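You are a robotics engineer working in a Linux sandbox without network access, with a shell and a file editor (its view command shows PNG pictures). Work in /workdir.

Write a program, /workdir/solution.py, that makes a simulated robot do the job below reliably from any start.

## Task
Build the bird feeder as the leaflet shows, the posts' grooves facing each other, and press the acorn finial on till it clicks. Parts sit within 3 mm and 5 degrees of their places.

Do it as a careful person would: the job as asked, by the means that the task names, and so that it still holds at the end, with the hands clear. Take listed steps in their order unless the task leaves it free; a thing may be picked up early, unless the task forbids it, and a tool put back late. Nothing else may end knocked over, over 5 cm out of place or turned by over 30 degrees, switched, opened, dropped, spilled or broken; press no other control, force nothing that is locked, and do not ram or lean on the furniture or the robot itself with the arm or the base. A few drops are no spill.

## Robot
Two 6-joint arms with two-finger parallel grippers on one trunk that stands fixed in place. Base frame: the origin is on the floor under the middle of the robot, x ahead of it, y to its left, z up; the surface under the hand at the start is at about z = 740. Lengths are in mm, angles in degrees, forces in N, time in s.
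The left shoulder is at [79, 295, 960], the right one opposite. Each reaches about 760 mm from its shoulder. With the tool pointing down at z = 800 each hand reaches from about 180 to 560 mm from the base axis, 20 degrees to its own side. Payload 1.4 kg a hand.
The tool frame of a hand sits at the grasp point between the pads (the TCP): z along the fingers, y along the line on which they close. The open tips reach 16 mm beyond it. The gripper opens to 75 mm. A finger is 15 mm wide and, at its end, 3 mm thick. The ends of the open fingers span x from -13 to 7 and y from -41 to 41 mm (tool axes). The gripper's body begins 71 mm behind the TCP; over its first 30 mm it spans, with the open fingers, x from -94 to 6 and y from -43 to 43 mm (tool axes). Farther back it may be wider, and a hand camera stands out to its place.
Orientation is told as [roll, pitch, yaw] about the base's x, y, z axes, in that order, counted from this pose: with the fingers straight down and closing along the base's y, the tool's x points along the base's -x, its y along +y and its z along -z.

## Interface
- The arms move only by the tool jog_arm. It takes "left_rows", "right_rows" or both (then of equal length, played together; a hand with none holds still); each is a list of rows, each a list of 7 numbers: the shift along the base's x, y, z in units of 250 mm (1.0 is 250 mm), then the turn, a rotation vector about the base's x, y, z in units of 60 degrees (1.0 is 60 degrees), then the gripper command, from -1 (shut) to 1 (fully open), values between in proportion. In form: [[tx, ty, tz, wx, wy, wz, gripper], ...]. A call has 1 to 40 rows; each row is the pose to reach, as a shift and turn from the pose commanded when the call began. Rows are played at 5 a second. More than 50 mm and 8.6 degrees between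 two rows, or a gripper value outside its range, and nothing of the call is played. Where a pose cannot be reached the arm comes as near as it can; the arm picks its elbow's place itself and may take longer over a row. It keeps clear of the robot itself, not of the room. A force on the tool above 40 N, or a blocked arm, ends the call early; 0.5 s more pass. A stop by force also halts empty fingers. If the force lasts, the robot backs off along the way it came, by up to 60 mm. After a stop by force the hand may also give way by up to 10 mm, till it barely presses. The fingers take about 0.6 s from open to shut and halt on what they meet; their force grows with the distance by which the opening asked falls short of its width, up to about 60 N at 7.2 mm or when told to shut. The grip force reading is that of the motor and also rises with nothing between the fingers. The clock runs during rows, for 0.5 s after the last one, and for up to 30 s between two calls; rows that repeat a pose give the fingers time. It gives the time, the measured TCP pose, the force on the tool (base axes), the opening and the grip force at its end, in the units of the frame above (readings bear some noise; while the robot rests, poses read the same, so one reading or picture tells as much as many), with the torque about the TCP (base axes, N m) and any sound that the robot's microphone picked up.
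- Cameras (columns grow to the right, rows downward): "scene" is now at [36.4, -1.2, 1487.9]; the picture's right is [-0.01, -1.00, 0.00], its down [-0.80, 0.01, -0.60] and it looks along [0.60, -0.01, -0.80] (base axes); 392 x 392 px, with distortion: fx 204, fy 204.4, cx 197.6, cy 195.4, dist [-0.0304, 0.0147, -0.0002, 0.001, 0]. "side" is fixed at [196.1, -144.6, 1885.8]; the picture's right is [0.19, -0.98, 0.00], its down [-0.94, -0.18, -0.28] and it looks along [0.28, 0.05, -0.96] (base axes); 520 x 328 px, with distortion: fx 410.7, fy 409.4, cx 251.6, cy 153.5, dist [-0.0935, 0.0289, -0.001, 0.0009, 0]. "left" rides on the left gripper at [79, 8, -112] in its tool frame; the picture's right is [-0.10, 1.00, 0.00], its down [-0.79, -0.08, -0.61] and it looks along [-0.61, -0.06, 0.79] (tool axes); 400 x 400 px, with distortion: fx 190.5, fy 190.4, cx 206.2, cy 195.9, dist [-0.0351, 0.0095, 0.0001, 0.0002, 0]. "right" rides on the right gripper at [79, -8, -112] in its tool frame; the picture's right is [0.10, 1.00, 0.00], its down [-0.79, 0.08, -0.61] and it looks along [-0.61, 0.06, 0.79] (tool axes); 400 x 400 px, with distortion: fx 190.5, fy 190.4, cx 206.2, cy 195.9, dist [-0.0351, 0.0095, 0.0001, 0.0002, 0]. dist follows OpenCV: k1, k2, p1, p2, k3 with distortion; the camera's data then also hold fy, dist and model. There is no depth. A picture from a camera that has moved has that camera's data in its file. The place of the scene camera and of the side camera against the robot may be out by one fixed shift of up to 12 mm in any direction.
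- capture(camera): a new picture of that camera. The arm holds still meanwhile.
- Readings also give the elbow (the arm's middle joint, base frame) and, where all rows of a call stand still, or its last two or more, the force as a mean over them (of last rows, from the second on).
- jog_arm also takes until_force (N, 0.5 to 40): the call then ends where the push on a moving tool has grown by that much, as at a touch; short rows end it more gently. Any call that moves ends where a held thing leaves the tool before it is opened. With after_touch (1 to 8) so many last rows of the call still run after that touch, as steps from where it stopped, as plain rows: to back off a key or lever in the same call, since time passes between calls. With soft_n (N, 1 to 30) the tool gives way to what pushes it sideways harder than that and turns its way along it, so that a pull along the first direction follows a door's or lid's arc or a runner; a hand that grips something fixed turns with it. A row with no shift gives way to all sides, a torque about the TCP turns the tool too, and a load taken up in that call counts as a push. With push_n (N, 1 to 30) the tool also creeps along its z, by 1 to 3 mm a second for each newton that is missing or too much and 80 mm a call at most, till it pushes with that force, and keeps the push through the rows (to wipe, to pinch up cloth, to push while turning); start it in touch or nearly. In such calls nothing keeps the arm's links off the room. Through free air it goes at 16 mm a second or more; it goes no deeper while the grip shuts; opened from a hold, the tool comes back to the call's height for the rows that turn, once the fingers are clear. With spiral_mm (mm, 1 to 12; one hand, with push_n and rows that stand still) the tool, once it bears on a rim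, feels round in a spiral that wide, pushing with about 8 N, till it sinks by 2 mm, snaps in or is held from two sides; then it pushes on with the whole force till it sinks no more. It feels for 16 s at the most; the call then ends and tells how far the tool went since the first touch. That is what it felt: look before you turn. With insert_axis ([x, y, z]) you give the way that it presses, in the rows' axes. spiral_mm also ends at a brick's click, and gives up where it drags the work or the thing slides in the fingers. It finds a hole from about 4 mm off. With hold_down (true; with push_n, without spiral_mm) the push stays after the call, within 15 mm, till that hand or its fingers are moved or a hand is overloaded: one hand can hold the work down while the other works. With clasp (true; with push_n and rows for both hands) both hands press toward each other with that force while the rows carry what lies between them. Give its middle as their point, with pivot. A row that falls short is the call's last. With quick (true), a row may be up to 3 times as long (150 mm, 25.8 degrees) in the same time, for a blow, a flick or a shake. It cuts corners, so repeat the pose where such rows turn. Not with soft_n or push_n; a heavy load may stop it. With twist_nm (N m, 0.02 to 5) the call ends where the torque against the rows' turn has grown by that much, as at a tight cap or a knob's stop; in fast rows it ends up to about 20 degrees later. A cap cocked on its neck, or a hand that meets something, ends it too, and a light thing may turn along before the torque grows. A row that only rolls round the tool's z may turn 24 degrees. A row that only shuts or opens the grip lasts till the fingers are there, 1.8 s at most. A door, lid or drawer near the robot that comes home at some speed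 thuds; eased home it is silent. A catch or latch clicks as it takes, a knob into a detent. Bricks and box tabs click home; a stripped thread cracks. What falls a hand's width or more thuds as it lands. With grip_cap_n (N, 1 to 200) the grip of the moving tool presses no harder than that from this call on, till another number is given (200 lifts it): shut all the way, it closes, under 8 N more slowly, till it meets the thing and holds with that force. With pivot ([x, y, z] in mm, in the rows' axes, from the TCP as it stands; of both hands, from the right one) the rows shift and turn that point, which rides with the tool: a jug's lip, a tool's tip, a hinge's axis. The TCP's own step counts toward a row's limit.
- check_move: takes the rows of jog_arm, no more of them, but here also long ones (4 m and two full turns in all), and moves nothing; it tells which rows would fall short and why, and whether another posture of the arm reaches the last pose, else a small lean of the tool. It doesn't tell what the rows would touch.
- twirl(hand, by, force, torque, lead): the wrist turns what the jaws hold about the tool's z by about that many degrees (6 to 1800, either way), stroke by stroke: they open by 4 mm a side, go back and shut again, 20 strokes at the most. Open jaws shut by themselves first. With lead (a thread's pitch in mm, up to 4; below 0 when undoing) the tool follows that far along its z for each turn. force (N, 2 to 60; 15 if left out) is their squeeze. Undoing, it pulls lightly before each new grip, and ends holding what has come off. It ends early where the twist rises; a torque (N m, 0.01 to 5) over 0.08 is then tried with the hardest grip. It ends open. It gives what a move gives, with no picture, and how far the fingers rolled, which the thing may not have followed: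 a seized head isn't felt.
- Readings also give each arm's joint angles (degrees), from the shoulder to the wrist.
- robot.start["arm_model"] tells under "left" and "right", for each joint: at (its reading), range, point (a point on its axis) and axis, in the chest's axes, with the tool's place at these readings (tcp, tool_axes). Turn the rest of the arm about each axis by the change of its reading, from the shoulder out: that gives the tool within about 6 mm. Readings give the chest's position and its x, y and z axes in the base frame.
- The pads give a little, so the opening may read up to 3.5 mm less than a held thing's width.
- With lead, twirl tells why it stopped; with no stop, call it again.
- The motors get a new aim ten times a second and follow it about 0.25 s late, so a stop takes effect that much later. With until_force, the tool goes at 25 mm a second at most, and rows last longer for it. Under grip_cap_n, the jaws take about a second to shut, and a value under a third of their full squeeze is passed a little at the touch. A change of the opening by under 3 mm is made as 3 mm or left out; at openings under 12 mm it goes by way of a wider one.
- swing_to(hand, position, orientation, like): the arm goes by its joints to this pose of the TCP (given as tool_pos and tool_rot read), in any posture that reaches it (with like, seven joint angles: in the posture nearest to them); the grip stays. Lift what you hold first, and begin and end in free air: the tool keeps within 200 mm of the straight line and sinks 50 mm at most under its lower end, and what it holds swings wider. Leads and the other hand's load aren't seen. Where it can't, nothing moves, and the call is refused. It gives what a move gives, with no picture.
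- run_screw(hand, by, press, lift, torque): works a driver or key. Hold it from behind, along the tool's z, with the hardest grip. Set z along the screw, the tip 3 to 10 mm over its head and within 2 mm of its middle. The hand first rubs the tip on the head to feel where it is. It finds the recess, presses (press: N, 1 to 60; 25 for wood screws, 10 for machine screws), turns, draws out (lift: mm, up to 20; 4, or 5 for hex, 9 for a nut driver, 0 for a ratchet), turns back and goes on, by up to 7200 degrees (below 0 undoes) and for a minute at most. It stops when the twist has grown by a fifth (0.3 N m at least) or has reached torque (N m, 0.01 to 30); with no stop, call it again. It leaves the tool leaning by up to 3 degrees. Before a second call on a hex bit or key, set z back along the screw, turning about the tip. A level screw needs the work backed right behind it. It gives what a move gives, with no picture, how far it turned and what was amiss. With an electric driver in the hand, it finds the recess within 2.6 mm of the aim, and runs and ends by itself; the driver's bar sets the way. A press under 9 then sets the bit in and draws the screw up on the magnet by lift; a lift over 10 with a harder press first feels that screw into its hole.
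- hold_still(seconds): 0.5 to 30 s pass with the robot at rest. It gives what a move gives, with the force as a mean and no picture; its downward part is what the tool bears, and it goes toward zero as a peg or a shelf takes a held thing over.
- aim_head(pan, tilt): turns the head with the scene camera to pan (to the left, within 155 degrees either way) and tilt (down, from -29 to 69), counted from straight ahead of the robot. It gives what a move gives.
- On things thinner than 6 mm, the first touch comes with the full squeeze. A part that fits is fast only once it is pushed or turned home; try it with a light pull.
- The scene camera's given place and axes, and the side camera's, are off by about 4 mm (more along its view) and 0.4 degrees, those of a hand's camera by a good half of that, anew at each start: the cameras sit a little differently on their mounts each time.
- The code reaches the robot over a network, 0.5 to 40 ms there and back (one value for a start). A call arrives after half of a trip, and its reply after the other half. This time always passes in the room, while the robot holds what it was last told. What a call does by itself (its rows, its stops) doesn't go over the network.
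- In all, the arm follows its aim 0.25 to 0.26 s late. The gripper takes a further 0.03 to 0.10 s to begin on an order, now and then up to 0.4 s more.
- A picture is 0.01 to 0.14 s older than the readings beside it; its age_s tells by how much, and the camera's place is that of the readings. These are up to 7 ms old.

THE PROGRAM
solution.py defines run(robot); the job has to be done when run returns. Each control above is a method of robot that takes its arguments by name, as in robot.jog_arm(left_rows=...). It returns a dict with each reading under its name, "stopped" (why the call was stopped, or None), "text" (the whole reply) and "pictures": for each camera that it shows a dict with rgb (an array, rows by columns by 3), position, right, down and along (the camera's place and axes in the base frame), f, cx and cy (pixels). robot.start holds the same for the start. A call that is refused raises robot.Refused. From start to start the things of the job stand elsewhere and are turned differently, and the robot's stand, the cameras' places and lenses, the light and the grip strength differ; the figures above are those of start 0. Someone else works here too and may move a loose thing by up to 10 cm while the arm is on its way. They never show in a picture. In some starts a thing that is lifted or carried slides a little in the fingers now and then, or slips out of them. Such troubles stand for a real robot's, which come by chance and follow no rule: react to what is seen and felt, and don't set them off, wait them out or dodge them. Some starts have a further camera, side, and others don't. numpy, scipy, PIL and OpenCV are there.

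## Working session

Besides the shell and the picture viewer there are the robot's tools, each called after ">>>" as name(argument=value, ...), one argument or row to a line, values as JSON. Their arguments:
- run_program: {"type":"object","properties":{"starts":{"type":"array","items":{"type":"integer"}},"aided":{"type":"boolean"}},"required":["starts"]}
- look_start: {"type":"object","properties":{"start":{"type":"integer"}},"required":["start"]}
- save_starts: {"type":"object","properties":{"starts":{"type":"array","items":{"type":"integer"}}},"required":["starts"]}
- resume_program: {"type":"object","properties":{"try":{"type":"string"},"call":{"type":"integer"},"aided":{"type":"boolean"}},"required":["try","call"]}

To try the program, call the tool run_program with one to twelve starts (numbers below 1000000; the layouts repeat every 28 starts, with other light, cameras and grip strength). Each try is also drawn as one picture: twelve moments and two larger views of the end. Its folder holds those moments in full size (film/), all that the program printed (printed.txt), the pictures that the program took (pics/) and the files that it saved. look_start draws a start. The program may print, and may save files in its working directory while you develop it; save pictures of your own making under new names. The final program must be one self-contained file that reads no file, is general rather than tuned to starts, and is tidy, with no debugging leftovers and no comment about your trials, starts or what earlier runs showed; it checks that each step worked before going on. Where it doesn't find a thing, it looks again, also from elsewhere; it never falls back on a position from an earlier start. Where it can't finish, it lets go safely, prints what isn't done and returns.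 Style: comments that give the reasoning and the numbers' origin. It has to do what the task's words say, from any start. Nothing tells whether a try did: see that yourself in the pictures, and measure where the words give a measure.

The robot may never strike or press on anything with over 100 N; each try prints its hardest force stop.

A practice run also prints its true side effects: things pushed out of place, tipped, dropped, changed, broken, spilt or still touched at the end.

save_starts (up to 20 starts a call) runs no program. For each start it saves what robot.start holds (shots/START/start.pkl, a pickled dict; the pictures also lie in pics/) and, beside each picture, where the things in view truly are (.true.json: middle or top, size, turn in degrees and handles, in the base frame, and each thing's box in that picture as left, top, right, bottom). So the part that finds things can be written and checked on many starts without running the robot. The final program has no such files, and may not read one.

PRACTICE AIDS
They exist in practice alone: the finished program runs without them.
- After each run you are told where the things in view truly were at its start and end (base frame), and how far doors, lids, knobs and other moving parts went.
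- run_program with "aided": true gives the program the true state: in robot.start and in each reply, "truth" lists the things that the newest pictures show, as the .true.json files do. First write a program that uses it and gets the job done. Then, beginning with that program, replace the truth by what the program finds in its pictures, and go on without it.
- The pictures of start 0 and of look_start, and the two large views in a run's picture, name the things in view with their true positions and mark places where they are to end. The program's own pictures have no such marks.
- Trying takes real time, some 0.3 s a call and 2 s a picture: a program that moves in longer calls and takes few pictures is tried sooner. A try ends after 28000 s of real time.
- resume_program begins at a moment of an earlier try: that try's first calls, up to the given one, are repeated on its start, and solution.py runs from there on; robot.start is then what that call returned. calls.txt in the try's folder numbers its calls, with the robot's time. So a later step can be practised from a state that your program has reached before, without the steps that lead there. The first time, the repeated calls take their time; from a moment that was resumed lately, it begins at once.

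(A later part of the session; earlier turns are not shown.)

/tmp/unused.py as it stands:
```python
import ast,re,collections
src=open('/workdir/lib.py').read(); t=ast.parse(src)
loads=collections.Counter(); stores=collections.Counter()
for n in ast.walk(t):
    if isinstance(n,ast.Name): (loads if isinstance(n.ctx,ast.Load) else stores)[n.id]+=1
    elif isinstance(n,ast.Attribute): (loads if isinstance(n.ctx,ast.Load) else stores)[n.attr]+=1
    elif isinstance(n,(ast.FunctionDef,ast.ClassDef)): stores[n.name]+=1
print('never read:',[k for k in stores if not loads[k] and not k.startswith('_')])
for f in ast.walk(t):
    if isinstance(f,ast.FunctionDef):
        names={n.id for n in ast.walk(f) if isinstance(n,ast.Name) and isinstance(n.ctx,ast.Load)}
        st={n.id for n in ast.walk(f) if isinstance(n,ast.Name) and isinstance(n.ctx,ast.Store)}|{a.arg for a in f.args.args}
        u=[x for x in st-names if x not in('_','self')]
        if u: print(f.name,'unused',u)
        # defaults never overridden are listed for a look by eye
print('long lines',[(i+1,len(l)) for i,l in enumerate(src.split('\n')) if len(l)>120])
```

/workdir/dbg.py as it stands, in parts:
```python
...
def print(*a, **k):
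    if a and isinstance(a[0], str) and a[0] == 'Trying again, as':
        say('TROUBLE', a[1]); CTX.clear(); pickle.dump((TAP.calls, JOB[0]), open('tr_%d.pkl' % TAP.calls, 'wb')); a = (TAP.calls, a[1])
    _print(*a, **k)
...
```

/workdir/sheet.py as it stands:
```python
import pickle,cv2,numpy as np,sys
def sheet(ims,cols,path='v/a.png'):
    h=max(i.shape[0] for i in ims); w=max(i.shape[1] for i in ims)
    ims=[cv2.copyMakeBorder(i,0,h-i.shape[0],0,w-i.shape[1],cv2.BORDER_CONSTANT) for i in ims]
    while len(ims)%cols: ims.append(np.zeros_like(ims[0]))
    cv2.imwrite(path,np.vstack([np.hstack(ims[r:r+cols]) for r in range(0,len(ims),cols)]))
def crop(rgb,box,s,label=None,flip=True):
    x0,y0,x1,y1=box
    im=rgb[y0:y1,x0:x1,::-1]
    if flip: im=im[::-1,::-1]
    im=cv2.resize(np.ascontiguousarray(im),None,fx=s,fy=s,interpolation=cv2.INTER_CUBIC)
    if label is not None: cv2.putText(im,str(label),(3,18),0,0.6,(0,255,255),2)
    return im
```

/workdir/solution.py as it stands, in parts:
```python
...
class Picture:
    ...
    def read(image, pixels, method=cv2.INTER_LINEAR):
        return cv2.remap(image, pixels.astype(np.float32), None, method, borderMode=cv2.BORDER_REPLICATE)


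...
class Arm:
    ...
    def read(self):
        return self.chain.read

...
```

>>> run_program(
  starts=[236,237,238,239,240,241,242,243,244,245,246,260],
)

```text
start 236: the program ran to its end; ended at 746 s after 353 calls; force stops 0; side effects: none; picture: runs/064_start236/film.png
truly, at the start (base frame, mm): feeder base middle [427.0, -13.0, 758.0], turned 171.0 degrees; seed cone middle [456.0, -168.0, 758.0], turned 56.0 degrees; grooved post middle [626.0, 323.0, 813.0], turned -100.0 degrees; grooved post middle [615.0, 264.0, 813.0], turned -100.0 degrees; grooved post middle [605.0, 205.0, 813.0], turned -100.0 degrees; grooved post middle [594.0, 146.0, 813.0], turned -100.0 degrees; port wall middle [435.0, 323.0, 797.0], turned 5.0 degrees; window pane middle [445.0, 203.0, 797.0], turned 5.0 degrees; port wall middle [440.0, 263.0, 797.0], turned 5.0 degrees; window pane middle [449.0, 143.0, 797.0], turned 5.0 degrees; top frame middle [370.0, -383.0, 746.0], turned 171.0 degrees; feeder roof middle [551.0, -382.0, 787.0], turned -1.0 degrees; round cupola roof middle [643.0, -74.0, 749.0], turned -99.0 degrees; acorn finial middle [413.0, -249.0, 752.0], turned 169.0 degrees; panel rack middle [442.0, 233.0, 754.0], turned -85.0 degrees
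truly, at the end (base frame, mm): feeder base middle [427.0, -13.0, 758.0], turned 171.0 degrees; seed cone middle [426.0, -13.0, 782.0], turned 66.0 degrees; grooved post middle [385.0, 45.0, 811.0], turned -99.0 degrees; grooved post middle [369.0, -55.0, 811.0], turned -10.0 degrees; grooved post middle [484.0, 28.0, 811.0], turned 170.0 degrees; grooved post middle [468.0, -71.0, 811.0], turned 80.0 degrees; port wall middle [476.0, -22.0, 813.0], turned -99.0 degrees; window pane middle [435.0, 37.0, 813.0], turned -9.0 degrees; port wall middle [377.0, -5.0, 813.0], turned -99.0 degrees; window pane middle [419.0, -63.0, 813.0], turned -9.0 degrees; top frame middle [427.0, -13.0, 870.0], turned 171.0 degrees; feeder roof middle [426.0, -14.0, 915.0], turned 80.0 degrees; round cupola roof middle [427.0, -14.0, 943.0], turned -95.0 degrees; acorn finial middle [426.0, -14.0, 970.0], turned -145.0 degrees; panel rack middle [442.0, 233.0, 754.0], turned -85.0 degrees
The feeder is built, and the acorn has clicked.

start 237: the program ran to its end; ended at 655 s after 313 calls; force stops 0; side effects: none; picture: runs/064_start237/film.png
truly, at the start (base frame, mm): feeder base middle [420.0, 55.0, 758.0], turned -94.0 degrees; seed cone middle [431.0, -114.0, 758.0], turned 23.0 degrees; grooved post middle [502.0, 382.0, 813.0], turned -96.0 degrees; grooved post middle [495.0, 322.0, 813.0], turned -96.0 degrees; grooved post middle [489.0, 263.0, 813.0], turned -96.0 degrees; grooved post middle [483.0, 203.0, 813.0], turned -96.0 degrees; port wall middle [363.0, 380.0, 797.0], turned 2.0 degrees; window pane middle [366.0, 260.0, 797.0], turned 2.0 degrees; port wall middle [365.0, 320.0, 797.0], turned 2.0 degrees; window pane middle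 [368.0, 200.0, 797.0], turned 2.0 degrees; top frame middle [291.0, -259.0, 746.0], turned 157.0 degrees; feeder roof middle [605.0, -315.0, 787.0], turned 96.0 degrees; round cupola roof middle [216.0, -61.0, 749.0], turned 63.0 degrees; acorn finial middle [236.0, 138.0, 752.0], turned -99.0 degrees; panel rack middle [366.0, 290.0, 754.0], turned -88.0 degrees; post rack middle [492.0, 292.0, 753.0], turned -96.0 degrees
truly, at the end (base frame, mm): feeder base middle [420.0, 55.0, 758.0], turned -94.0 degrees; seed cone middle [421.0, 55.0, 782.0], turned 43.0 degrees; grooved post middle [374.0, 109.0, 811.0], turned -94.0 degrees; grooved post middle [367.0, 9.0, 811.0], turned -4.0 degrees; grooved post middle [474.0, 101.0, 811.0], turned 176.0 degrees; grooved post middle [467.0, 2.0, 811.0], turned 86.0 degrees; port wall middle [470.0, 51.0, 813.0], turned -94.0 degrees; window pane middle [425.0, 106.0, 813.0], turned -4.0 degrees; port wall middle [370.0, 58.0, 813.0], turned -94.0 degrees; window pane middle [418.0, 5.0, 813.0], turned -4.0 degrees; top frame middle [421.0, 56.0, 870.0], turned 86.0 degrees; feeder roof middle [421.0, 56.0, 915.0], turned 176.0 degrees; round cupola roof middle [421.0, 57.0, 943.0], turned 144.0 degrees; acorn finial middle [421.0, 56.0, 970.0], turned 145.0 degrees; panel rack middle [366.0, 290.0, 754.0], turned -88.0 degrees; post rack middle [492.0, 292.0, 753.0], turned -96.0 degrees
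The feeder is built, and the acorn has clicked.

start 238: the program ran to its end; ended at 824 s after 400 calls; force stops 0; side effects: none; picture: runs/064_start238/film.png
truly, at the start (base frame, mm): feeder base middle [492.0, -34.0, 758.0], turned 76.0 degrees; seed cone middle [657.0, -33.0, 758.0], turned 69.0 degrees; grooved post middle [537.0, 362.0, 813.0], turned -90.0 degrees; grooved post middle [538.0, 302.0, 813.0], turned -90.0 degrees; grooved post middle [538.0, 242.0, 813.0], turned -90.0 degrees; grooved post middle [538.0, 182.0, 813.0], turned -90.0 degrees; port wall middle [401.0, 303.0, 797.0], turned -2.0 degrees; window pane middle [398.0, 183.0, 797.0], turned -2.0 degrees; port wall middle [399.0, 243.0, 797.0], turned -2.0 degrees; window pane middle [396.0, 123.0, 797.0], turned -2.0 degrees; top frame middle [429.0, -253.0, 746.0], turned -87.0 degrees; feeder roof middle [571.0, -462.0, 787.0], turned 64.0 degrees; round cupola roof middle [321.0, -76.0, 749.0], turned 26.0 degrees; acorn finial middle [582.0, -202.0, 752.0], turned -58.0 degrees; panel rack middle [398.0, 213.0, 754.0], turned -92.0 degrees; post rack middle [538.0, 272.0, 753.0], turned -90.0 degrees
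truly, at the end (base frame, mm): feeder base middle [499.0, -36.0, 758.0], turned 117.0 degrees; seed cone middle [499.0, -35.0, 782.0], turned 108.0 degrees; grooved post middle [431.0, -14.0, 811.0], turned -63.0 degrees; grooved post middle [520.0, 32.0, 811.0], turned -153.0 degrees; grooved post middle [477.0, -103.0, 811.0], turned 28.0 degrees; grooved post middle [566.0, -57.0, 811.0], turned 117.0 degrees; port wall middle [476.0, 9.0, 813.0], turned 27.0 degrees; window pane middle [455.0, -59.0, 813.0], turned -63.0 degrees; port wall middle [521.0, -80.0, 813.0], turned 27.0 degrees; window pane middle [544.0, -13.0, 813.0], turned -63.0 degrees; top frame middle [498.0, -36.0, 870.0], turned -63.0 degrees; feeder roof middle [498.0, -37.0, 915.0], turned 117.0 degrees; round cupola roof middle [498.0, -37.0, 943.0], turned -25.0 degrees; acorn finial middle [498.0, -37.0, 970.0], turned -146.0 degrees; panel rack middle [398.0, 213.0, 754.0], turned -92.0 degrees
The feeder is built, and the acorn has clicked.

start 239: the program ran to its end; ended at 973 s after 453 calls; force stops 0; side effects: none; picture: runs/064_start239/film.png
truly, at the start (base frame, mm): feeder base middle [598.0, 14.0, 758.0], turned 129.0 degrees; seed cone middle [378.0, 50.0, 758.0], turned 154.0 degrees; grooved post middle [527.0, 373.0, 813.0], turned -83.0 degrees; grooved post middle [535.0, 314.0, 813.0], turned -83.0 degrees; grooved post middle [542.0, 254.0, 813.0], turned -83.0 degrees; grooved post middle [549.0, 194.0, 813.0], turned -83.0 degrees; port wall middle [422.0, 431.0, 797.0], turned -4.0 degrees; window pane middle [414.0, 311.0, 797.0], turned -4.0 degrees; port wall middle [418.0, 371.0, 797.0], turned -4.0 degrees; window pane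 middle [410.0, 251.0, 797.0], turned -4.0 degrees; top frame middle [423.0, -381.0, 746.0], turned 92.0 degrees; feeder roof middle [595.0, -370.0, 787.0], turned 177.0 degrees; round cupola roof middle [514.0, -198.0, 749.0], turned -165.0 degrees; acorn finial middle [596.0, -243.0, 752.0], turned 108.0 degrees; panel rack middle [416.0, 341.0, 754.0], turned -94.0 degrees; post rack middle [538.0, 284.0, 753.0], turned -83.0 degrees
truly, at the end (base frame, mm): feeder base middle [527.0, -11.0, 758.0], turned 116.0 degrees; seed cone middle [527.0, -11.0, 782.0], turned 113.0 degrees; grooved post middle [461.0, 12.0, 811.0], turned -64.0 degrees; grooved post middle [551.0, 56.0, 811.0], turned -154.0 degrees; grooved post middle [505.0, -78.0, 811.0], turned 26.0 degrees; grooved post middle [595.0, -34.0, 811.0], turned 116.0 degrees; port wall middle [550.0, -56.0, 813.0], turned 26.0 degrees; window pane middle [573.0, 10.0, 813.0], turned -64.0 degrees; port wall middle [506.0, 34.0, 813.0], turned 25.0 degrees; window pane middle [483.0, -32.0, 813.0], turned -64.0 degrees; top frame middle [528.0, -11.0, 870.0], turned 116.0 degrees; feeder roof middle [528.0, -11.0, 915.0], turned -155.0 degrees; round cupola roof middle [529.0, -11.0, 943.0], turned -177.0 degrees; acorn finial middle [528.0, -12.0, 970.0], turned -158.0 degrees; panel rack middle [416.0, 341.0, 754.0], turned -94.0 degrees
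Trying again, as the cone is not where it was
Trying again, as the cupola has slipped out of the fingers
The feeder is built, and the acorn has clicked.

start 240: the program ran to its end; ended at 755 s after 359 calls; force stops 0; side effects: none; picture: runs/064_start240/film.png
truly, at the start (base frame, mm): feeder base middle [499.0, 26.0, 758.0], turned -73.0 degrees; seed cone middle [660.0, 130.0, 758.0], turned 72.0 degrees; grooved post middle [616.0, 441.0, 813.0], turned -86.0 degrees; grooved post middle [620.0, 381.0, 813.0], turned -86.0 degrees; grooved post middle [625.0, 321.0, 813.0], turned -86.0 degrees; grooved post middle [629.0, 261.0, 813.0], turned -86.0 degrees; port wall middle [480.0, 452.0, 797.0], turned -5.0 degrees; window pane middle [469.0, 333.0, 797.0], turned -5.0 degrees; port wall middle [474.0, 392.0, 797.0], turned -5.0 degrees; window pane middle [463.0, 273.0, 797.0], turned -5.0 degrees; top frame middle [389.0, -362.0, 746.0], turned 97.0 degrees; feeder roof middle [675.0, -320.0, 787.0], turned -6.0 degrees; round cupola roof middle [350.0, -164.0, 749.0], turned -149.0 degrees; acorn finial middle [456.0, -231.0, 752.0], turned -154.0 degrees; panel rack middle [472.0, 362.0, 754.0], turned -95.0 degrees; post rack middle [623.0, 351.0, 753.0], turned -86.0 degrees
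truly, at the end (base frame, mm): feeder base middle [499.0, 26.0, 758.0], turned -73.0 degrees; seed cone middle [499.0, 26.0, 782.0], turned 56.0 degrees; grooved post middle [436.0, 60.0, 811.0], turned -73.0 degrees; grooved post middle [465.0, -36.0, 811.0], turned 17.0 degrees; grooved post middle [533.0, 89.0, 811.0], turned -163.0 degrees; grooved post middle [561.0, -7.0, 811.0], turned 107.0 degrees; port wall middle [514.0, -22.0, 813.0], turned 17.0 degrees; window pane middle [546.0, 41.0, 813.0], turned -73.0 degrees; port wall middle [485.0, 75.0, 813.0], turned 16.0 degrees; window pane middle [450.0, 13.0, 813.0], turned -73.0 degrees; top frame middle [499.0, 27.0, 870.0], turned 107.0 degrees; feeder roof middle [498.0, 28.0, 915.0], turned 17.0 degrees; round cupola roof middle [498.0, 28.0, 943.0], turned -114.0 degrees; acorn finial middle [498.0, 28.0, 970.0], turned -149.0 degrees; panel rack middle [471.0, 362.0, 754.0], turned -95.0 degrees
The feeder is built, and the acorn has clicked.

start 241: the program ran to its end; ended at 927 s after 427 calls; force stops 0; side effects: none; picture: runs/064_start241/film.png
truly, at the start (base frame, mm): feeder base middle [485.0, -4.0, 758.0], turned -90.0 degrees; seed cone middle [659.0, -206.0, 758.0], turned 84.0 degrees; grooved post middle [515.0, 389.0, 813.0], turned -77.0 degrees; grooved post middle [528.0, 331.0, 813.0], turned -77.0 degrees; grooved post middle [541.0, 272.0, 813.0], turned -77.0 degrees; grooved post middle [555.0, 214.0, 813.0], turned -77.0 degrees; port wall middle [388.0, 318.0, 797.0], turned -8.0 degrees; window pane middle [372.0, 199.0, 797.0], turned -8.0 degrees; port wall middle [380.0, 258.0, 797.0], turned -8.0 degrees; window pane middle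 [364.0, 139.0, 797.0], turned -8.0 degrees; top frame middle [357.0, -291.0, 746.0], turned 6.0 degrees; feeder roof middle [526.0, -368.0, 787.0], turned -87.0 degrees; round cupola roof middle [329.0, 19.0, 749.0], turned 115.0 degrees; acorn finial middle [471.0, -160.0, 752.0], turned -103.0 degrees; panel rack middle [376.0, 229.0, 754.0], turned -98.0 degrees; post rack middle [535.0, 301.0, 753.0], turned -77.0 degrees
truly, at the end (base frame, mm): feeder base middle [514.0, -13.0, 758.0], turned -63.0 degrees; seed cone middle [514.0, -13.0, 782.0], turned 152.0 degrees; grooved post middle [447.0, 9.0, 811.0], turned -63.0 degrees; grooved post middle [536.0, 55.0, 811.0], turned -153.0 degrees; grooved post middle [581.0, -34.0, 811.0], turned 117.0 degrees; grooved post middle [492.0, -80.0, 811.0], turned 26.0 degrees; port wall middle [491.0, 32.0, 813.0], turned 27.0 degrees; window pane middle [470.0, -35.0, 813.0], turned -63.0 degrees; port wall middle [537.0, -57.0, 813.0], turned 28.0 degrees; window pane middle [559.0, 11.0, 813.0], turned -63.0 degrees; top frame middle [514.0, -12.0, 870.0], turned 27.0 degrees; feeder roof middle [514.0, -12.0, 915.0], turned -63.0 degrees; round cupola roof middle [514.0, -12.0, 943.0], turned 71.0 degrees; acorn finial middle [514.0, -12.0, 970.0], turned -135.0 degrees; panel rack middle [376.0, 229.0, 754.0], turned -98.0 degrees
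Trying again, as the base is not where it was
The feeder is built, and the acorn has clicked.

start 242: the program ran to its end; ended at 760 s after 371 calls; force stops 0; side effects: none; picture: runs/064_start242/film.png
truly, at the start (base frame, mm): feeder base middle [457.0, -24.0, 758.0], turned 113.0 degrees; seed cone middle [467.0, -255.0, 758.0], turned -96.0 degrees; grooved post middle [606.0, 338.0, 813.0], turned -89.0 degrees; grooved post middle [607.0, 278.0, 813.0], turned -89.0 degrees; grooved post middle [608.0, 218.0, 813.0], turned -89.0 degrees; grooved post middle [610.0, 158.0, 813.0], turned -89.0 degrees; port wall middle [369.0, 324.0, 797.0], turned 24.0 degrees; window pane middle [419.0, 215.0, 797.0], turned 24.0 degrees; port wall middle [394.0, 269.0, 797.0], turned 24.0 degrees; window pane middle [444.0, 160.0, 797.0], turned 24.0 degrees; top frame middle [347.0, -396.0, 746.0], turned -73.0 degrees; feeder roof middle [551.0, -436.0, 787.0], turned 78.0 degrees; round cupola roof middle [550.0, -214.0, 749.0], turned 120.0 degrees; acorn finial middle [343.0, -242.0, 752.0], turned 140.0 degrees; panel rack middle [406.0, 242.0, 754.0], turned -66.0 degrees
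truly, at the end (base frame, mm): feeder base middle [456.0, -24.0, 758.0], turned 113.0 degrees; seed cone middle [457.0, -25.0, 782.0], turned -61.0 degrees; grooved post middle [390.0, 2.0, 811.0], turned -67.0 degrees; grooved post middle [483.0, 42.0, 811.0], turned -157.0 degrees; grooved post middle [430.0, -90.0, 811.0], turned 23.0 degrees; grooved post middle [522.0, -50.0, 811.0], turned 113.0 degrees; port wall middle [475.0, -71.0, 813.0], turned 23.0 degrees; window pane middle [411.0, -44.0, 813.0], turned -67.0 degrees; port wall middle [436.0, 22.0, 813.0], turned 23.0 degrees; window pane middle [502.0, -5.0, 813.0], turned -67.0 degrees; top frame middle [456.0, -24.0, 870.0], turned -67.0 degrees; feeder roof middle [455.0, -24.0, 915.0], turned 113.0 degrees; round cupola roof middle [456.0, -24.0, 943.0], turned 144.0 degrees; acorn finial middle [455.0, -24.0, 970.0], turned -142.0 degrees; panel rack middle [406.0, 242.0, 754.0], turned -66.0 degrees
The feeder is built, and the acorn has clicked.

start 243: the program ran to its end; ended at 762 s after 361 calls; force stops 0; side effects: none; picture: runs/064_start243/film.png
truly, at the start (base frame, mm): feeder base middle [400.0, -40.0, 758.0], turned 76.0 degrees; seed cone middle [558.0, 64.0, 758.0], turned -74.0 degrees; grooved post middle [569.0, 403.0, 813.0], turned -72.0 degrees; grooved post middle [587.0, 346.0, 813.0], turned -72.0 degrees; grooved post middle [606.0, 289.0, 813.0], turned -72.0 degrees; grooved post middle [624.0, 232.0, 813.0], turned -72.0 degrees; port wall middle [409.0, 325.0, 797.0], turned -4.0 degrees; window pane middle [400.0, 205.0, 797.0], turned -4.0 degrees; port wall middle [405.0, 265.0, 797.0], turned -4.0 degrees; window pane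 middle [396.0, 145.0, 797.0], turned -4.0 degrees; top frame middle [385.0, -416.0, 746.0], turned 0.0 degrees; feeder roof middle [569.0, -341.0, 787.0], turned -71.0 degrees; round cupola roof middle [610.0, -65.0, 749.0], turned 54.0 degrees; acorn finial middle [322.0, -197.0, 752.0], turned 22.0 degrees; panel rack middle [402.0, 235.0, 754.0], turned -94.0 degrees; post rack middle [596.0, 318.0, 753.0], turned -72.0 degrees
truly, at the end (base frame, mm): feeder base middle [400.0, -40.0, 758.0], turned 76.0 degrees; seed cone middle [400.0, -39.0, 782.0], turned -128.0 degrees; grooved post middle [340.0, -77.0, 811.0], turned -14.0 degrees; grooved post middle [437.0, -100.0, 811.0], turned 78.0 degrees; grooved post middle [461.0, -3.0, 811.0], turned 167.0 degrees; grooved post middle [363.0, 21.0, 811.0], turned -104.0 degrees; port wall middle [351.0, -27.0, 813.0], turned -103.0 degrees; window pane middle [411.0, 9.0, 813.0], turned -13.0 degrees; port wall middle [449.0, -51.0, 813.0], turned -104.0 degrees; window pane middle [388.0, -89.0, 813.0], turned -14.0 degrees; top frame middle [400.0, -39.0, 870.0], turned 76.0 degrees; feeder roof middle [400.0, -39.0, 915.0], turned -14.0 degrees; round cupola roof middle [400.0, -39.0, 943.0], turned 38.0 degrees; acorn finial middle [400.0, -39.0, 970.0], turned 148.0 degrees; panel rack middle [402.0, 235.0, 754.0], turned -94.0 degrees
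The feeder is built, and the acorn has clicked.

start 244: the program ran to its end; ended at 836 s after 390 calls; force stops 0; side effects: none; picture: runs/064_start244/film.png
truly, at the start (base frame, mm): feeder base middle [477.0, -29.0, 758.0], turned 98.0 degrees; seed cone middle [287.0, -245.0, 758.0], turned -152.0 degrees; grooved post middle [515.0, 312.0, 813.0], turned -84.0 degrees; grooved post middle [522.0, 253.0, 813.0], turned -84.0 degrees; grooved post middle [528.0, 193.0, 813.0], turned -84.0 degrees; grooved post middle [535.0, 134.0, 813.0], turned -84.0 degrees; port wall middle [296.0, 326.0, 797.0], turned 6.0 degrees; window pane middle [309.0, 207.0, 797.0], turned 6.0 degrees; port wall middle [302.0, 266.0, 797.0], turned 6.0 degrees; window pane middle [316.0, 147.0, 797.0], turned 6.0 degrees; top frame middle [427.0, -429.0, 746.0], turned 20.0 degrees; feeder roof middle [657.0, -358.0, 787.0], turned 161.0 degrees; round cupola roof middle [283.0, 21.0, 749.0], turned -167.0 degrees; acorn finial middle [456.0, -202.0, 752.0], turned -51.0 degrees; panel rack middle [306.0, 236.0, 754.0], turned -84.0 degrees; post rack middle [525.0, 223.0, 753.0], turned -84.0 degrees
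truly, at the end (base frame, mm): feeder base middle [477.0, -29.0, 758.0], turned 98.0 degrees; seed cone middle [477.0, -29.0, 782.0], turned -88.0 degrees; grooved post middle [420.0, 15.0, 811.0], turned -84.0 degrees; grooved post middle [520.0, 28.0, 811.0], turned -172.0 degrees; grooved post middle [533.0, -71.0, 811.0], turned 97.0 degrees; grooved post middle [433.0, -85.0, 811.0], turned 8.0 degrees; port wall middle [426.0, -35.0, 813.0], turned -82.0 degrees; window pane middle [470.0, 20.0, 813.0], turned 7.0 degrees; port wall middle [526.0, -22.0, 813.0], turned -83.0 degrees; window pane middle [483.0, -78.0, 813.0], turned 8.0 degrees; top frame middle [476.0, -28.0, 870.0], turned 8.0 degrees; feeder roof middle [476.0, -27.0, 915.0], turned -173.0 degrees; round cupola roof middle [476.0, -27.0, 943.0], turned 133.0 degrees; acorn finial middle [476.0, -27.0, 970.0], turned -123.0 degrees; panel rack middle [306.0, 236.0, 754.0], turned -84.0 degrees
The feeder is built, and the acorn has clicked.

start 245: the program ran to its end; ended at 768 s after 361 calls; force stops 0; side effects: none; picture: runs/064_start245/film.png
truly, at the start (base frame, mm): feeder base middle [485.0, -59.0, 758.0], turned -102.0 degrees; seed cone middle [418.0, -286.0, 758.0], turned 120.0 degrees; grooved post middle [519.0, 332.0, 813.0], turned -92.0 degrees; grooved post middle [517.0, 272.0, 813.0], turned -92.0 degrees; grooved post middle [516.0, 212.0, 813.0], turned -92.0 degrees; grooved post middle [514.0, 152.0, 813.0], turned -92.0 degrees; port wall middle [312.0, 337.0, 797.0], turned 17.0 degrees; window pane middle [346.0, 222.0, 797.0], turned 17.0 degrees; port wall middle [329.0, 279.0, 797.0], turned 17.0 degrees; window pane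 middle [364.0, 164.0, 797.0], turned 17.0 degrees; top frame middle [272.0, -392.0, 746.0], turned -73.0 degrees; feeder roof middle [474.0, -482.0, 787.0], turned -2.0 degrees; round cupola roof middle [310.0, -257.0, 749.0], turned 51.0 degrees; acorn finial middle [343.0, -156.0, 752.0], turned 99.0 degrees; panel rack middle [338.0, 251.0, 754.0], turned -73.0 degrees; post rack middle [516.0, 242.0, 753.0], turned -92.0 degrees
truly, at the end (base frame, mm): feeder base middle [468.0, -29.0, 758.0], turned -76.0 degrees; seed cone middle [469.0, -29.0, 782.0], turned 173.0 degrees; grooved post middle [407.0, 7.0, 811.0], turned -75.0 degrees; grooved post middle [432.0, -90.0, 811.0], turned 14.0 degrees; grooved post middle [504.0, 32.0, 811.0], turned -165.0 degrees; grooved post middle [529.0, -65.0, 811.0], turned 104.0 degrees; port wall middle [482.0, -77.0, 813.0], turned 14.0 degrees; window pane middle [420.0, -42.0, 813.0], turned -75.0 degrees; port wall middle [457.0, 20.0, 813.0], turned 14.0 degrees; window pane middle [518.0, -17.0, 813.0], turned -76.0 degrees; top frame middle [469.0, -29.0, 870.0], turned -165.0 degrees; feeder roof middle [469.0, -28.0, 915.0], turned 15.0 degrees; round cupola roof middle [469.0, -28.0, 943.0], turned 148.0 degrees; acorn finial middle [469.0, -28.0, 970.0], turned -152.0 degrees; panel rack middle [338.0, 251.0, 754.0], turned -73.0 degrees
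The feeder is built, and the acorn has clicked.

start 246: the program ran to its end; ended at 989 s after 463 calls; force stops 0; side effects: none; picture: runs/064_start246/film.png
truly, at the start (base frame, mm): feeder base middle [559.0, -67.0, 758.0], turned -94.0 degrees; seed cone middle [367.0, -185.0, 758.0], turned 100.0 degrees; grooved post middle [565.0, 259.0, 813.0], turned -93.0 degrees; grooved post middle [563.0, 199.0, 813.0], turned -93.0 degrees; grooved post middle [560.0, 139.0, 813.0], turned -93.0 degrees; grooved post middle [557.0, 79.0, 813.0], turned -93.0 degrees; port wall middle [413.0, 342.0, 797.0], turned -3.0 degrees; window pane middle [407.0, 222.0, 797.0], turned -3.0 degrees; port wall middle [410.0, 282.0, 797.0], turned -3.0 degrees; window pane middle [404.0, 162.0, 797.0], turned -3.0 degrees; top frame middle [420.0, -390.0, 746.0], turned -75.0 degrees; feeder roof middle [638.0, -499.0, 787.0], turned 140.0 degrees; round cupola roof middle [457.0, -235.0, 749.0], turned 14.0 degrees; acorn finial middle [391.0, -117.0, 752.0], turned -50.0 degrees; panel rack middle [408.0, 252.0, 754.0], turned -93.0 degrees; post rack middle [561.0, 169.0, 753.0], turned -93.0 degrees
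truly, at the end (base frame, mm): feeder base middle [470.0, -121.0, 758.0], turned -65.0 degrees; seed cone middle [471.0, -121.0, 782.0], turned 134.0 degrees; grooved post middle [404.0, -97.0, 811.0], turned -64.0 degrees; grooved post middle [495.0, -54.0, 811.0], turned -155.0 degrees; grooved post middle [537.0, -145.0, 811.0], turned 115.0 degrees; grooved post middle [446.0, -187.0, 811.0], turned 25.0 degrees; port wall middle [492.0, -166.0, 813.0], turned 25.0 degrees; window pane middle [425.0, -141.0, 813.0], turned -65.0 degrees; port wall middle [450.0, -75.0, 813.0], turned 24.0 degrees; window pane middle [516.0, -99.0, 813.0], turned -65.0 degrees; top frame middle [470.0, -120.0, 870.0], turned -65.0 degrees; feeder roof middle [470.0, -120.0, 915.0], turned -155.0 degrees; round cupola roof middle [470.0, -120.0, 943.0], turned 46.0 degrees; acorn finial middle [470.0, -120.0, 970.0], turned -175.0 degrees; panel rack middle [408.0, 252.0, 754.0], turned -93.0 degrees
Trying again, as the cone is not where it was
The feeder is built, and the acorn has clicked.

start 260: the program ran to its end; ended at 866 s after 408 calls; force stops 0; side effects: none; picture: runs/064_start260/film.png
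truly, at the start (base frame, mm): feeder base middle [513.0, -50.0, 758.0], turned 105.0 degrees; seed cone middle [335.0, -71.0, 758.0], turned -100.0 degrees; grooved post middle [635.0, 320.0, 813.0], turned -111.0 degrees; grooved post middle [613.0, 265.0, 813.0], turned -111.0 degrees; grooved post middle [591.0, 209.0, 813.0], turned -111.0 degrees; grooved post middle [569.0, 153.0, 813.0], turned -111.0 degrees; port wall middle [376.0, 294.0, 797.0], turned -1.0 degrees; window pane middle [374.0, 174.0, 797.0], turned -1.0 degrees; port wall middle [375.0, 234.0, 797.0], turned -1.0 degrees; window pane middle [373.0, 114.0, 797.0], turned -1.0 degrees; top frame middle [435.0, -374.0, 746.0], turned 178.0 degrees; feeder roof middle [735.0, -408.0, 787.0], turned 33.0 degrees; round cupola roof middle [335.0, -222.0, 749.0], turned -47.0 degrees; acorn finial middle [562.0, -284.0, 752.0], turned -170.0 degrees; panel rack middle [374.0, 204.0, 754.0], turned -91.0 degrees; post rack middle [602.0, 237.0, 753.0], turned -111.0 degrees
truly, at the end (base frame, mm): feeder base middle [495.0, -50.0, 758.0], turned 117.0 degrees; seed cone middle [495.0, -50.0, 782.0], turned -104.0 degrees; grooved post middle [428.0, -28.0, 811.0], turned -63.0 degrees; grooved post middle [517.0, 18.0, 811.0], turned -153.0 degrees; grooved post middle [473.0, -118.0, 811.0], turned 28.0 degrees; grooved post middle [562.0, -72.0, 811.0], turned 117.0 degrees; port wall middle [473.0, -5.0, 813.0], turned 27.0 degrees; window pane middle [539.0, -28.0, 813.0], turned -63.0 degrees; port wall middle [518.0, -94.0, 813.0], turned 27.0 degrees; window pane middle [450.0, -73.0, 813.0], turned -63.0 degrees; top frame middle [494.0, -50.0, 870.0], turned -153.0 degrees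; feeder roof middle [494.0, -50.0, 915.0], turned 27.0 degrees; round cupola roof middle [494.0, -51.0, 943.0], turned -90.0 degrees; acorn finial middle [494.0, -50.0, 970.0], turned -44.0 degrees; panel rack middle [374.0, 204.0, 754.0], turned -91.0 degrees
Trying again, as the acorn is not where it was
The feeder is built, and the acorn has clicked.
```

View /workdir/runs/064_start239/film.png

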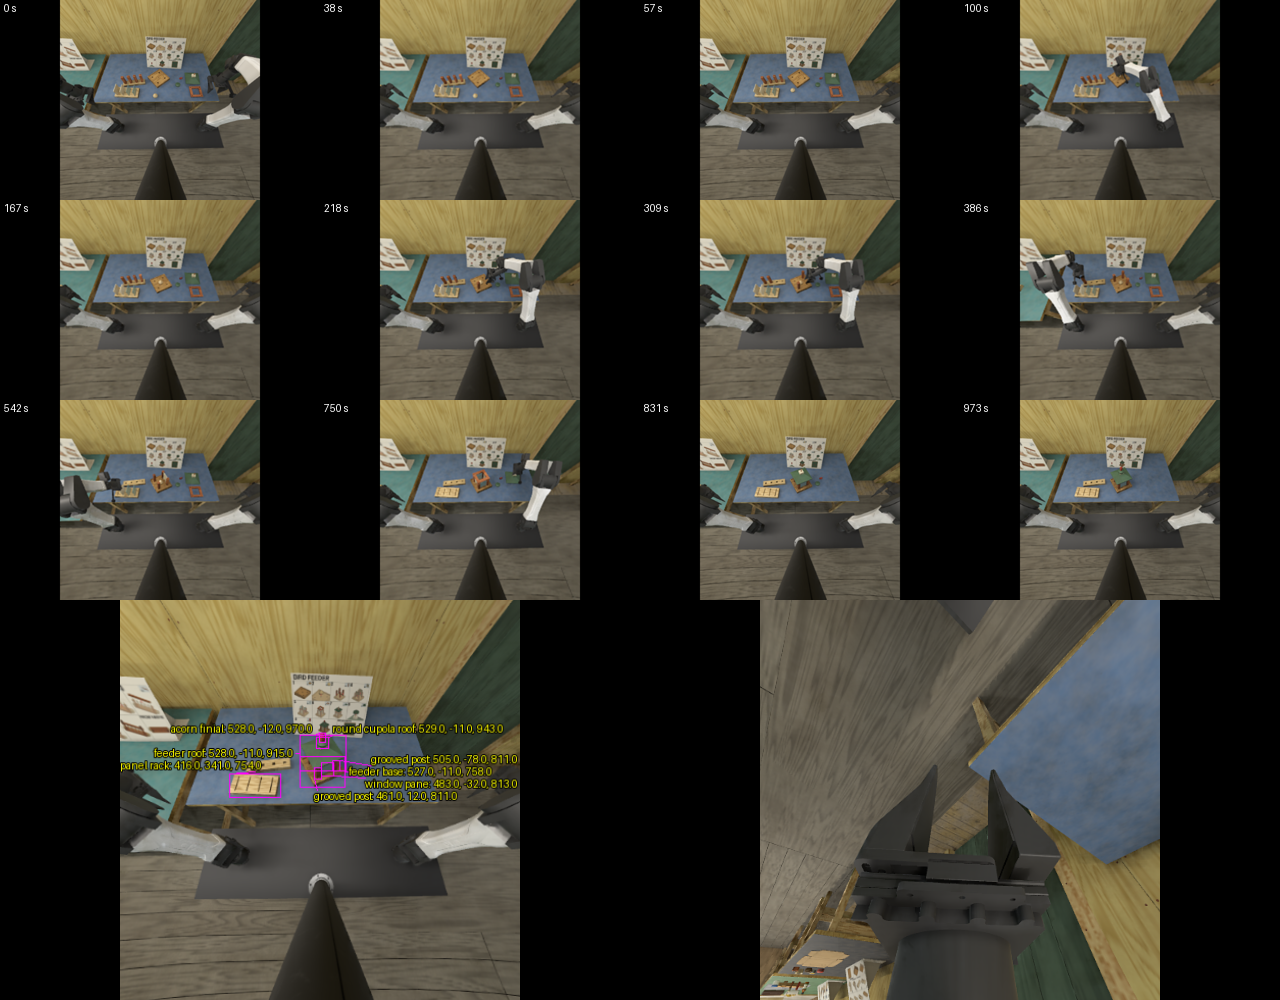

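```bash
cd /workdir; for s in 239 241 246 260; do echo $s $(ls runs/064_start$s/pics | grep 'scene.png'); done; python3 - <<'E'
import cv2,glob
from sheet import sheet
ims=[]
for s in (239,241,246,260):
    fs=sorted(glob.glob('runs/064_start%d/pics/*scene.png'%s))[1:5]
    row=[]
    for f in fs:
        im=cv2.resize(cv2.imread(f)[105:255,100:330],None,fx=2,fy=2,interpolation=cv2.INTER_CUBIC)
        cv2.putText(im,'%d %s'%(s,f.split('/')[-1][:3]),(3,18),0,0.6,(0,255,255),2); row.append(im)
    ims+= (row+[0*row[0]]*3)[:3]
sheet(ims,3,'v/a.png')
E
```

```text
239 000_scene.png 004_scene.png 029_scene.png 433_scene.png
241 000_scene.png 004_scene.png 093_scene.png 404_scene.png
246 000_scene.png 004_scene.png 027_scene.png
260 000_scene.png 004_scene.png 400_scene.png
```

View /workdir/v/a.png

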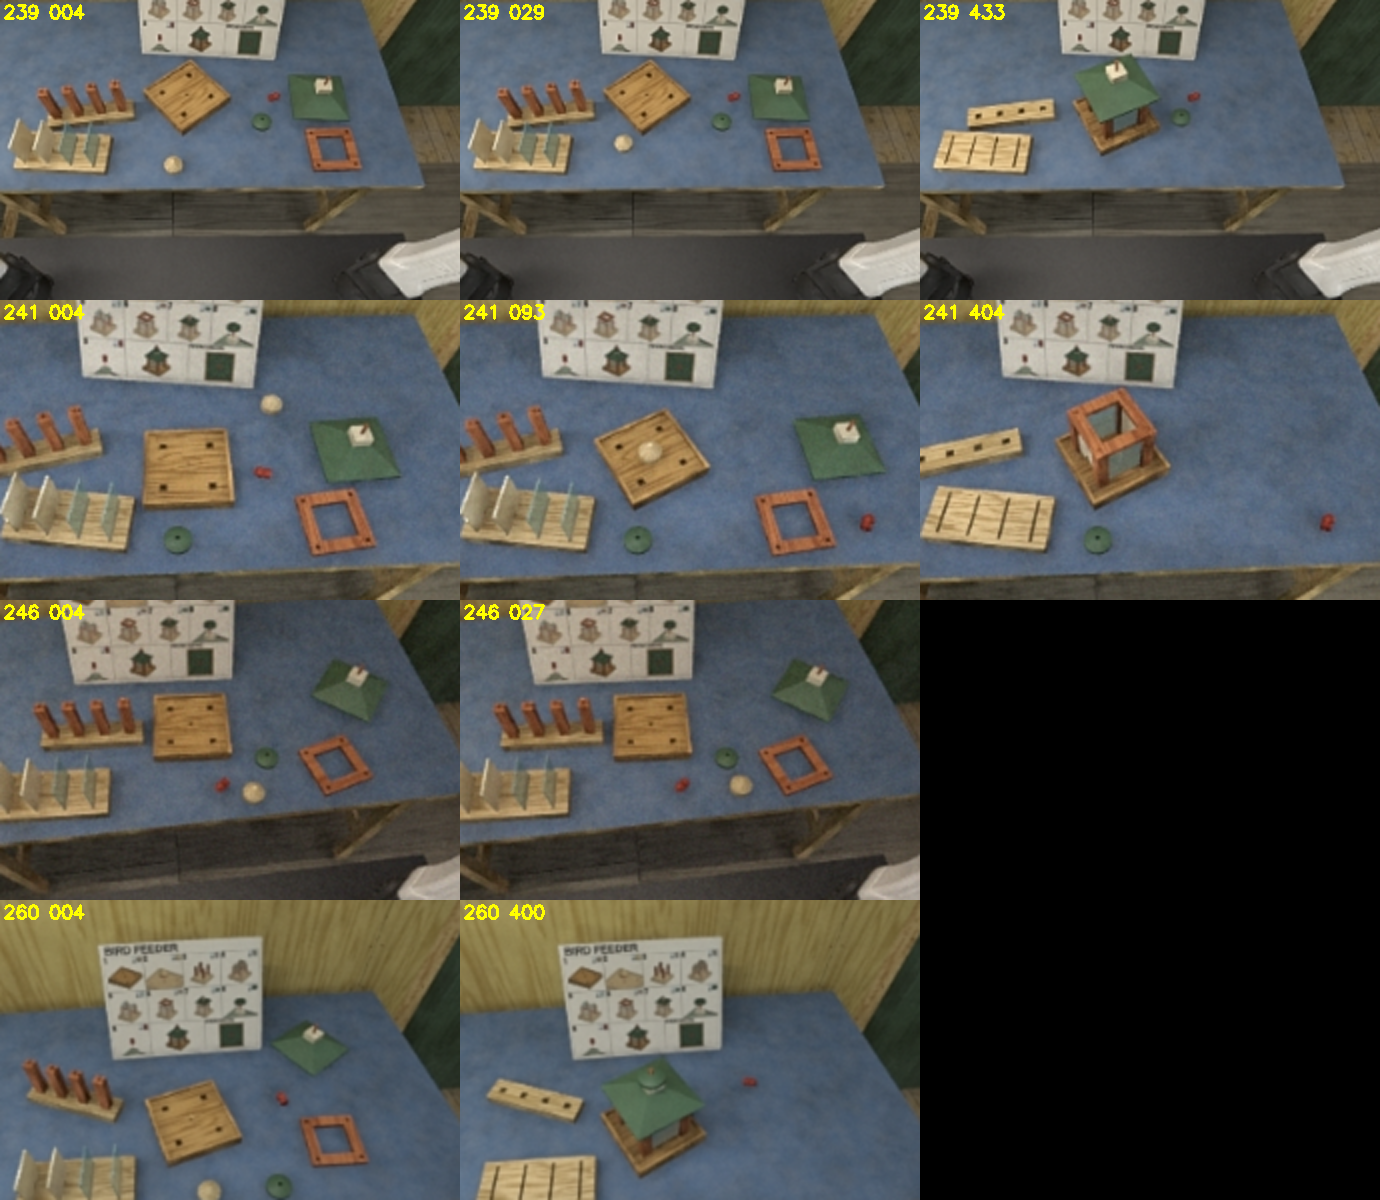

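```bash
cd /workdir; python3 - <<'E'
import cv2,glob
from sheet import sheet
ims=[]
for s,lo,hi in ((241,385,404),(260,380,400)):
    fs=[f for f in sorted(glob.glob('runs/064_start%d/pics/*.png'%s)) if lo<=int(f.split('/')[-1][:3])<hi][-4:]
    row=[]
    for f in fs:
        im=cv2.imread(f)[::-1,::-1].copy()
        cv2.putText(im,'%d %s'%(s,f.split('/')[-1][:-4]),(3,18),0,0.6,(0,255,255),2); row.append(cv2.resize(im,(330,330)))
    ims+= (row+[0*row[0]]*4)[:4]
sheet(ims,4,'v/a.png')
a=cv2.imread('runs/064_start241/pics/093_scene.png');b=cv2.imread('runs/064_start241/pics/404_scene.png')
cv2.imwrite('v/b.png',cv2.resize(cv2.hconcat([x[150:215,160:235] for x in (a,b,cv2.addWeighted(a,.5,b,.5,0))]),None,fx=5,fy=5,interpolation=cv2.INTER_CUBIC))
E
cmp solution.py /tmp/clean_063.py && cmp solution.py runs/064_start260/solution.py && echo "solution.py is the file that was tried"; grep -nE "open\(|pickle|truth|import " solution.py; grep -niE "#.*\b(start [0-9]|trial|run [0-9]|earlier run)" solution.py; head -30 solution.py
```

```text
solution.py is the file that was tried
13:import contextlib
14:import copy
15:import functools
16:import itertools
17:import math
18:import time
20:import cv2
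21:import numpy as np
22:from scipy.spatial import ConvexHull
"""Builds the bird feeder in the leaflet's order: cone, posts, walls, panes, frame, roof, cupola, acorn.

The readings are out by millimetres and degrees, while the seats leave a part about 1 mm. So:
- Every part has a small 3-D model. Its edges are fitted to each picture, and one Kalman filter
  turns these fits into the poses of the parts, the cameras and the hands against each other.
- A planner chooses the hand and the grip for each part. Where no single grip serves at both ends,
  the part is put down on the way and taken anew, or the base is slid to a better place.
- The last millimetre is left to the soft wrists: a part goes in corner first, led by its seat.
- Each grip and each seating is checked by the readings and by a new picture. A thing that is
  not where it should be is searched for, and the step is done again.
"""

import contextlib
import copy
import functools
import itertools
import math
import time

import cv2
import numpy as np
from scipy.spatial import ConvexHull

# ---------------------------------------------------------------------------
# Geometry. Poses are 4 x 4 matrices; lengths in mm, angles in degrees.
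# ---------------------------------------------------------------------------

RAD = math.pi / 180
UP = np.array([0.0, 0.0, 1.0])
CORNERS = ((1, 1), (-1, 1), (-1, -1), (1, -1))
```

View /workdir/v/a.png

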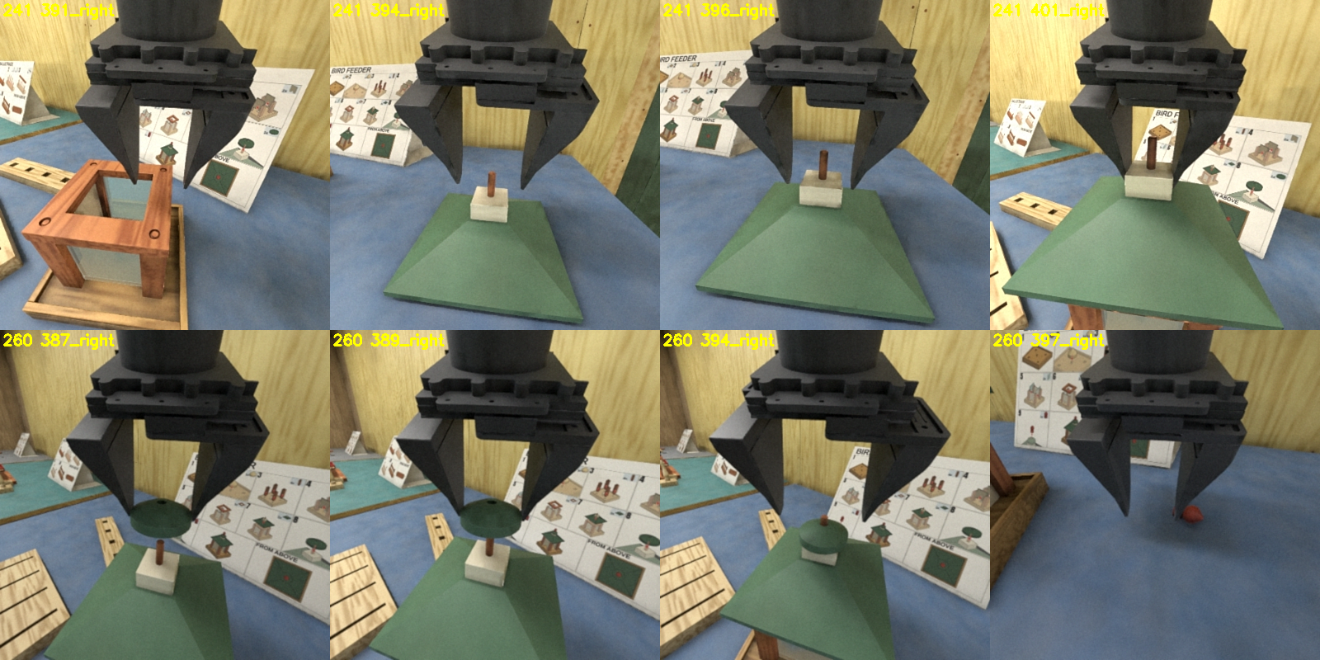

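View /workdir/v/b.png

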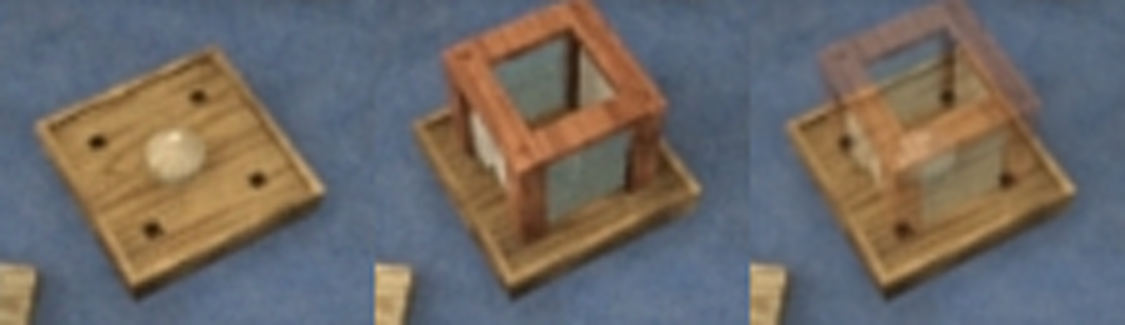

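```bash
cd /workdir; cmp solution.py runs/064_start260/solution.py && echo "same as the file tried in the last batch"; python3 -c "import ast; ast.parse(open('solution.py').read()); print('parses')"; python3 /tmp/unused.py; grep -c "clicked\." runs/064_start*/printed.txt; grep -H "Trying\|Giving" runs/064_start*/printed.txt
```

```text
same as the file tried in the last batch
parses
never read: ['run']
long lines []
runs/064_start236/printed.txt:1
runs/064_start237/printed.txt:1
runs/064_start238/printed.txt:1
runs/064_start239/printed.txt:1
runs/064_start240/printed.txt:1
runs/064_start241/printed.txt:1
runs/064_start242/printed.txt:1
runs/064_start243/printed.txt:1
runs/064_start244/printed.txt:1
runs/064_start245/printed.txt:1
runs/064_start246/printed.txt:1
runs/064_start260/printed.txt:1
runs/064_start239/printed.txt:Trying again, as the cone is not where it was
runs/064_start239/printed.txt:Trying again, as the cupola has slipped out of the fingers
runs/064_start241/printed.txt:Trying again, as the base is not where it was
runs/064_start246/printed.txt:Trying again, as the cone is not where it was
runs/064_start260/printed.txt:Trying again, as the acorn is not where it was
```

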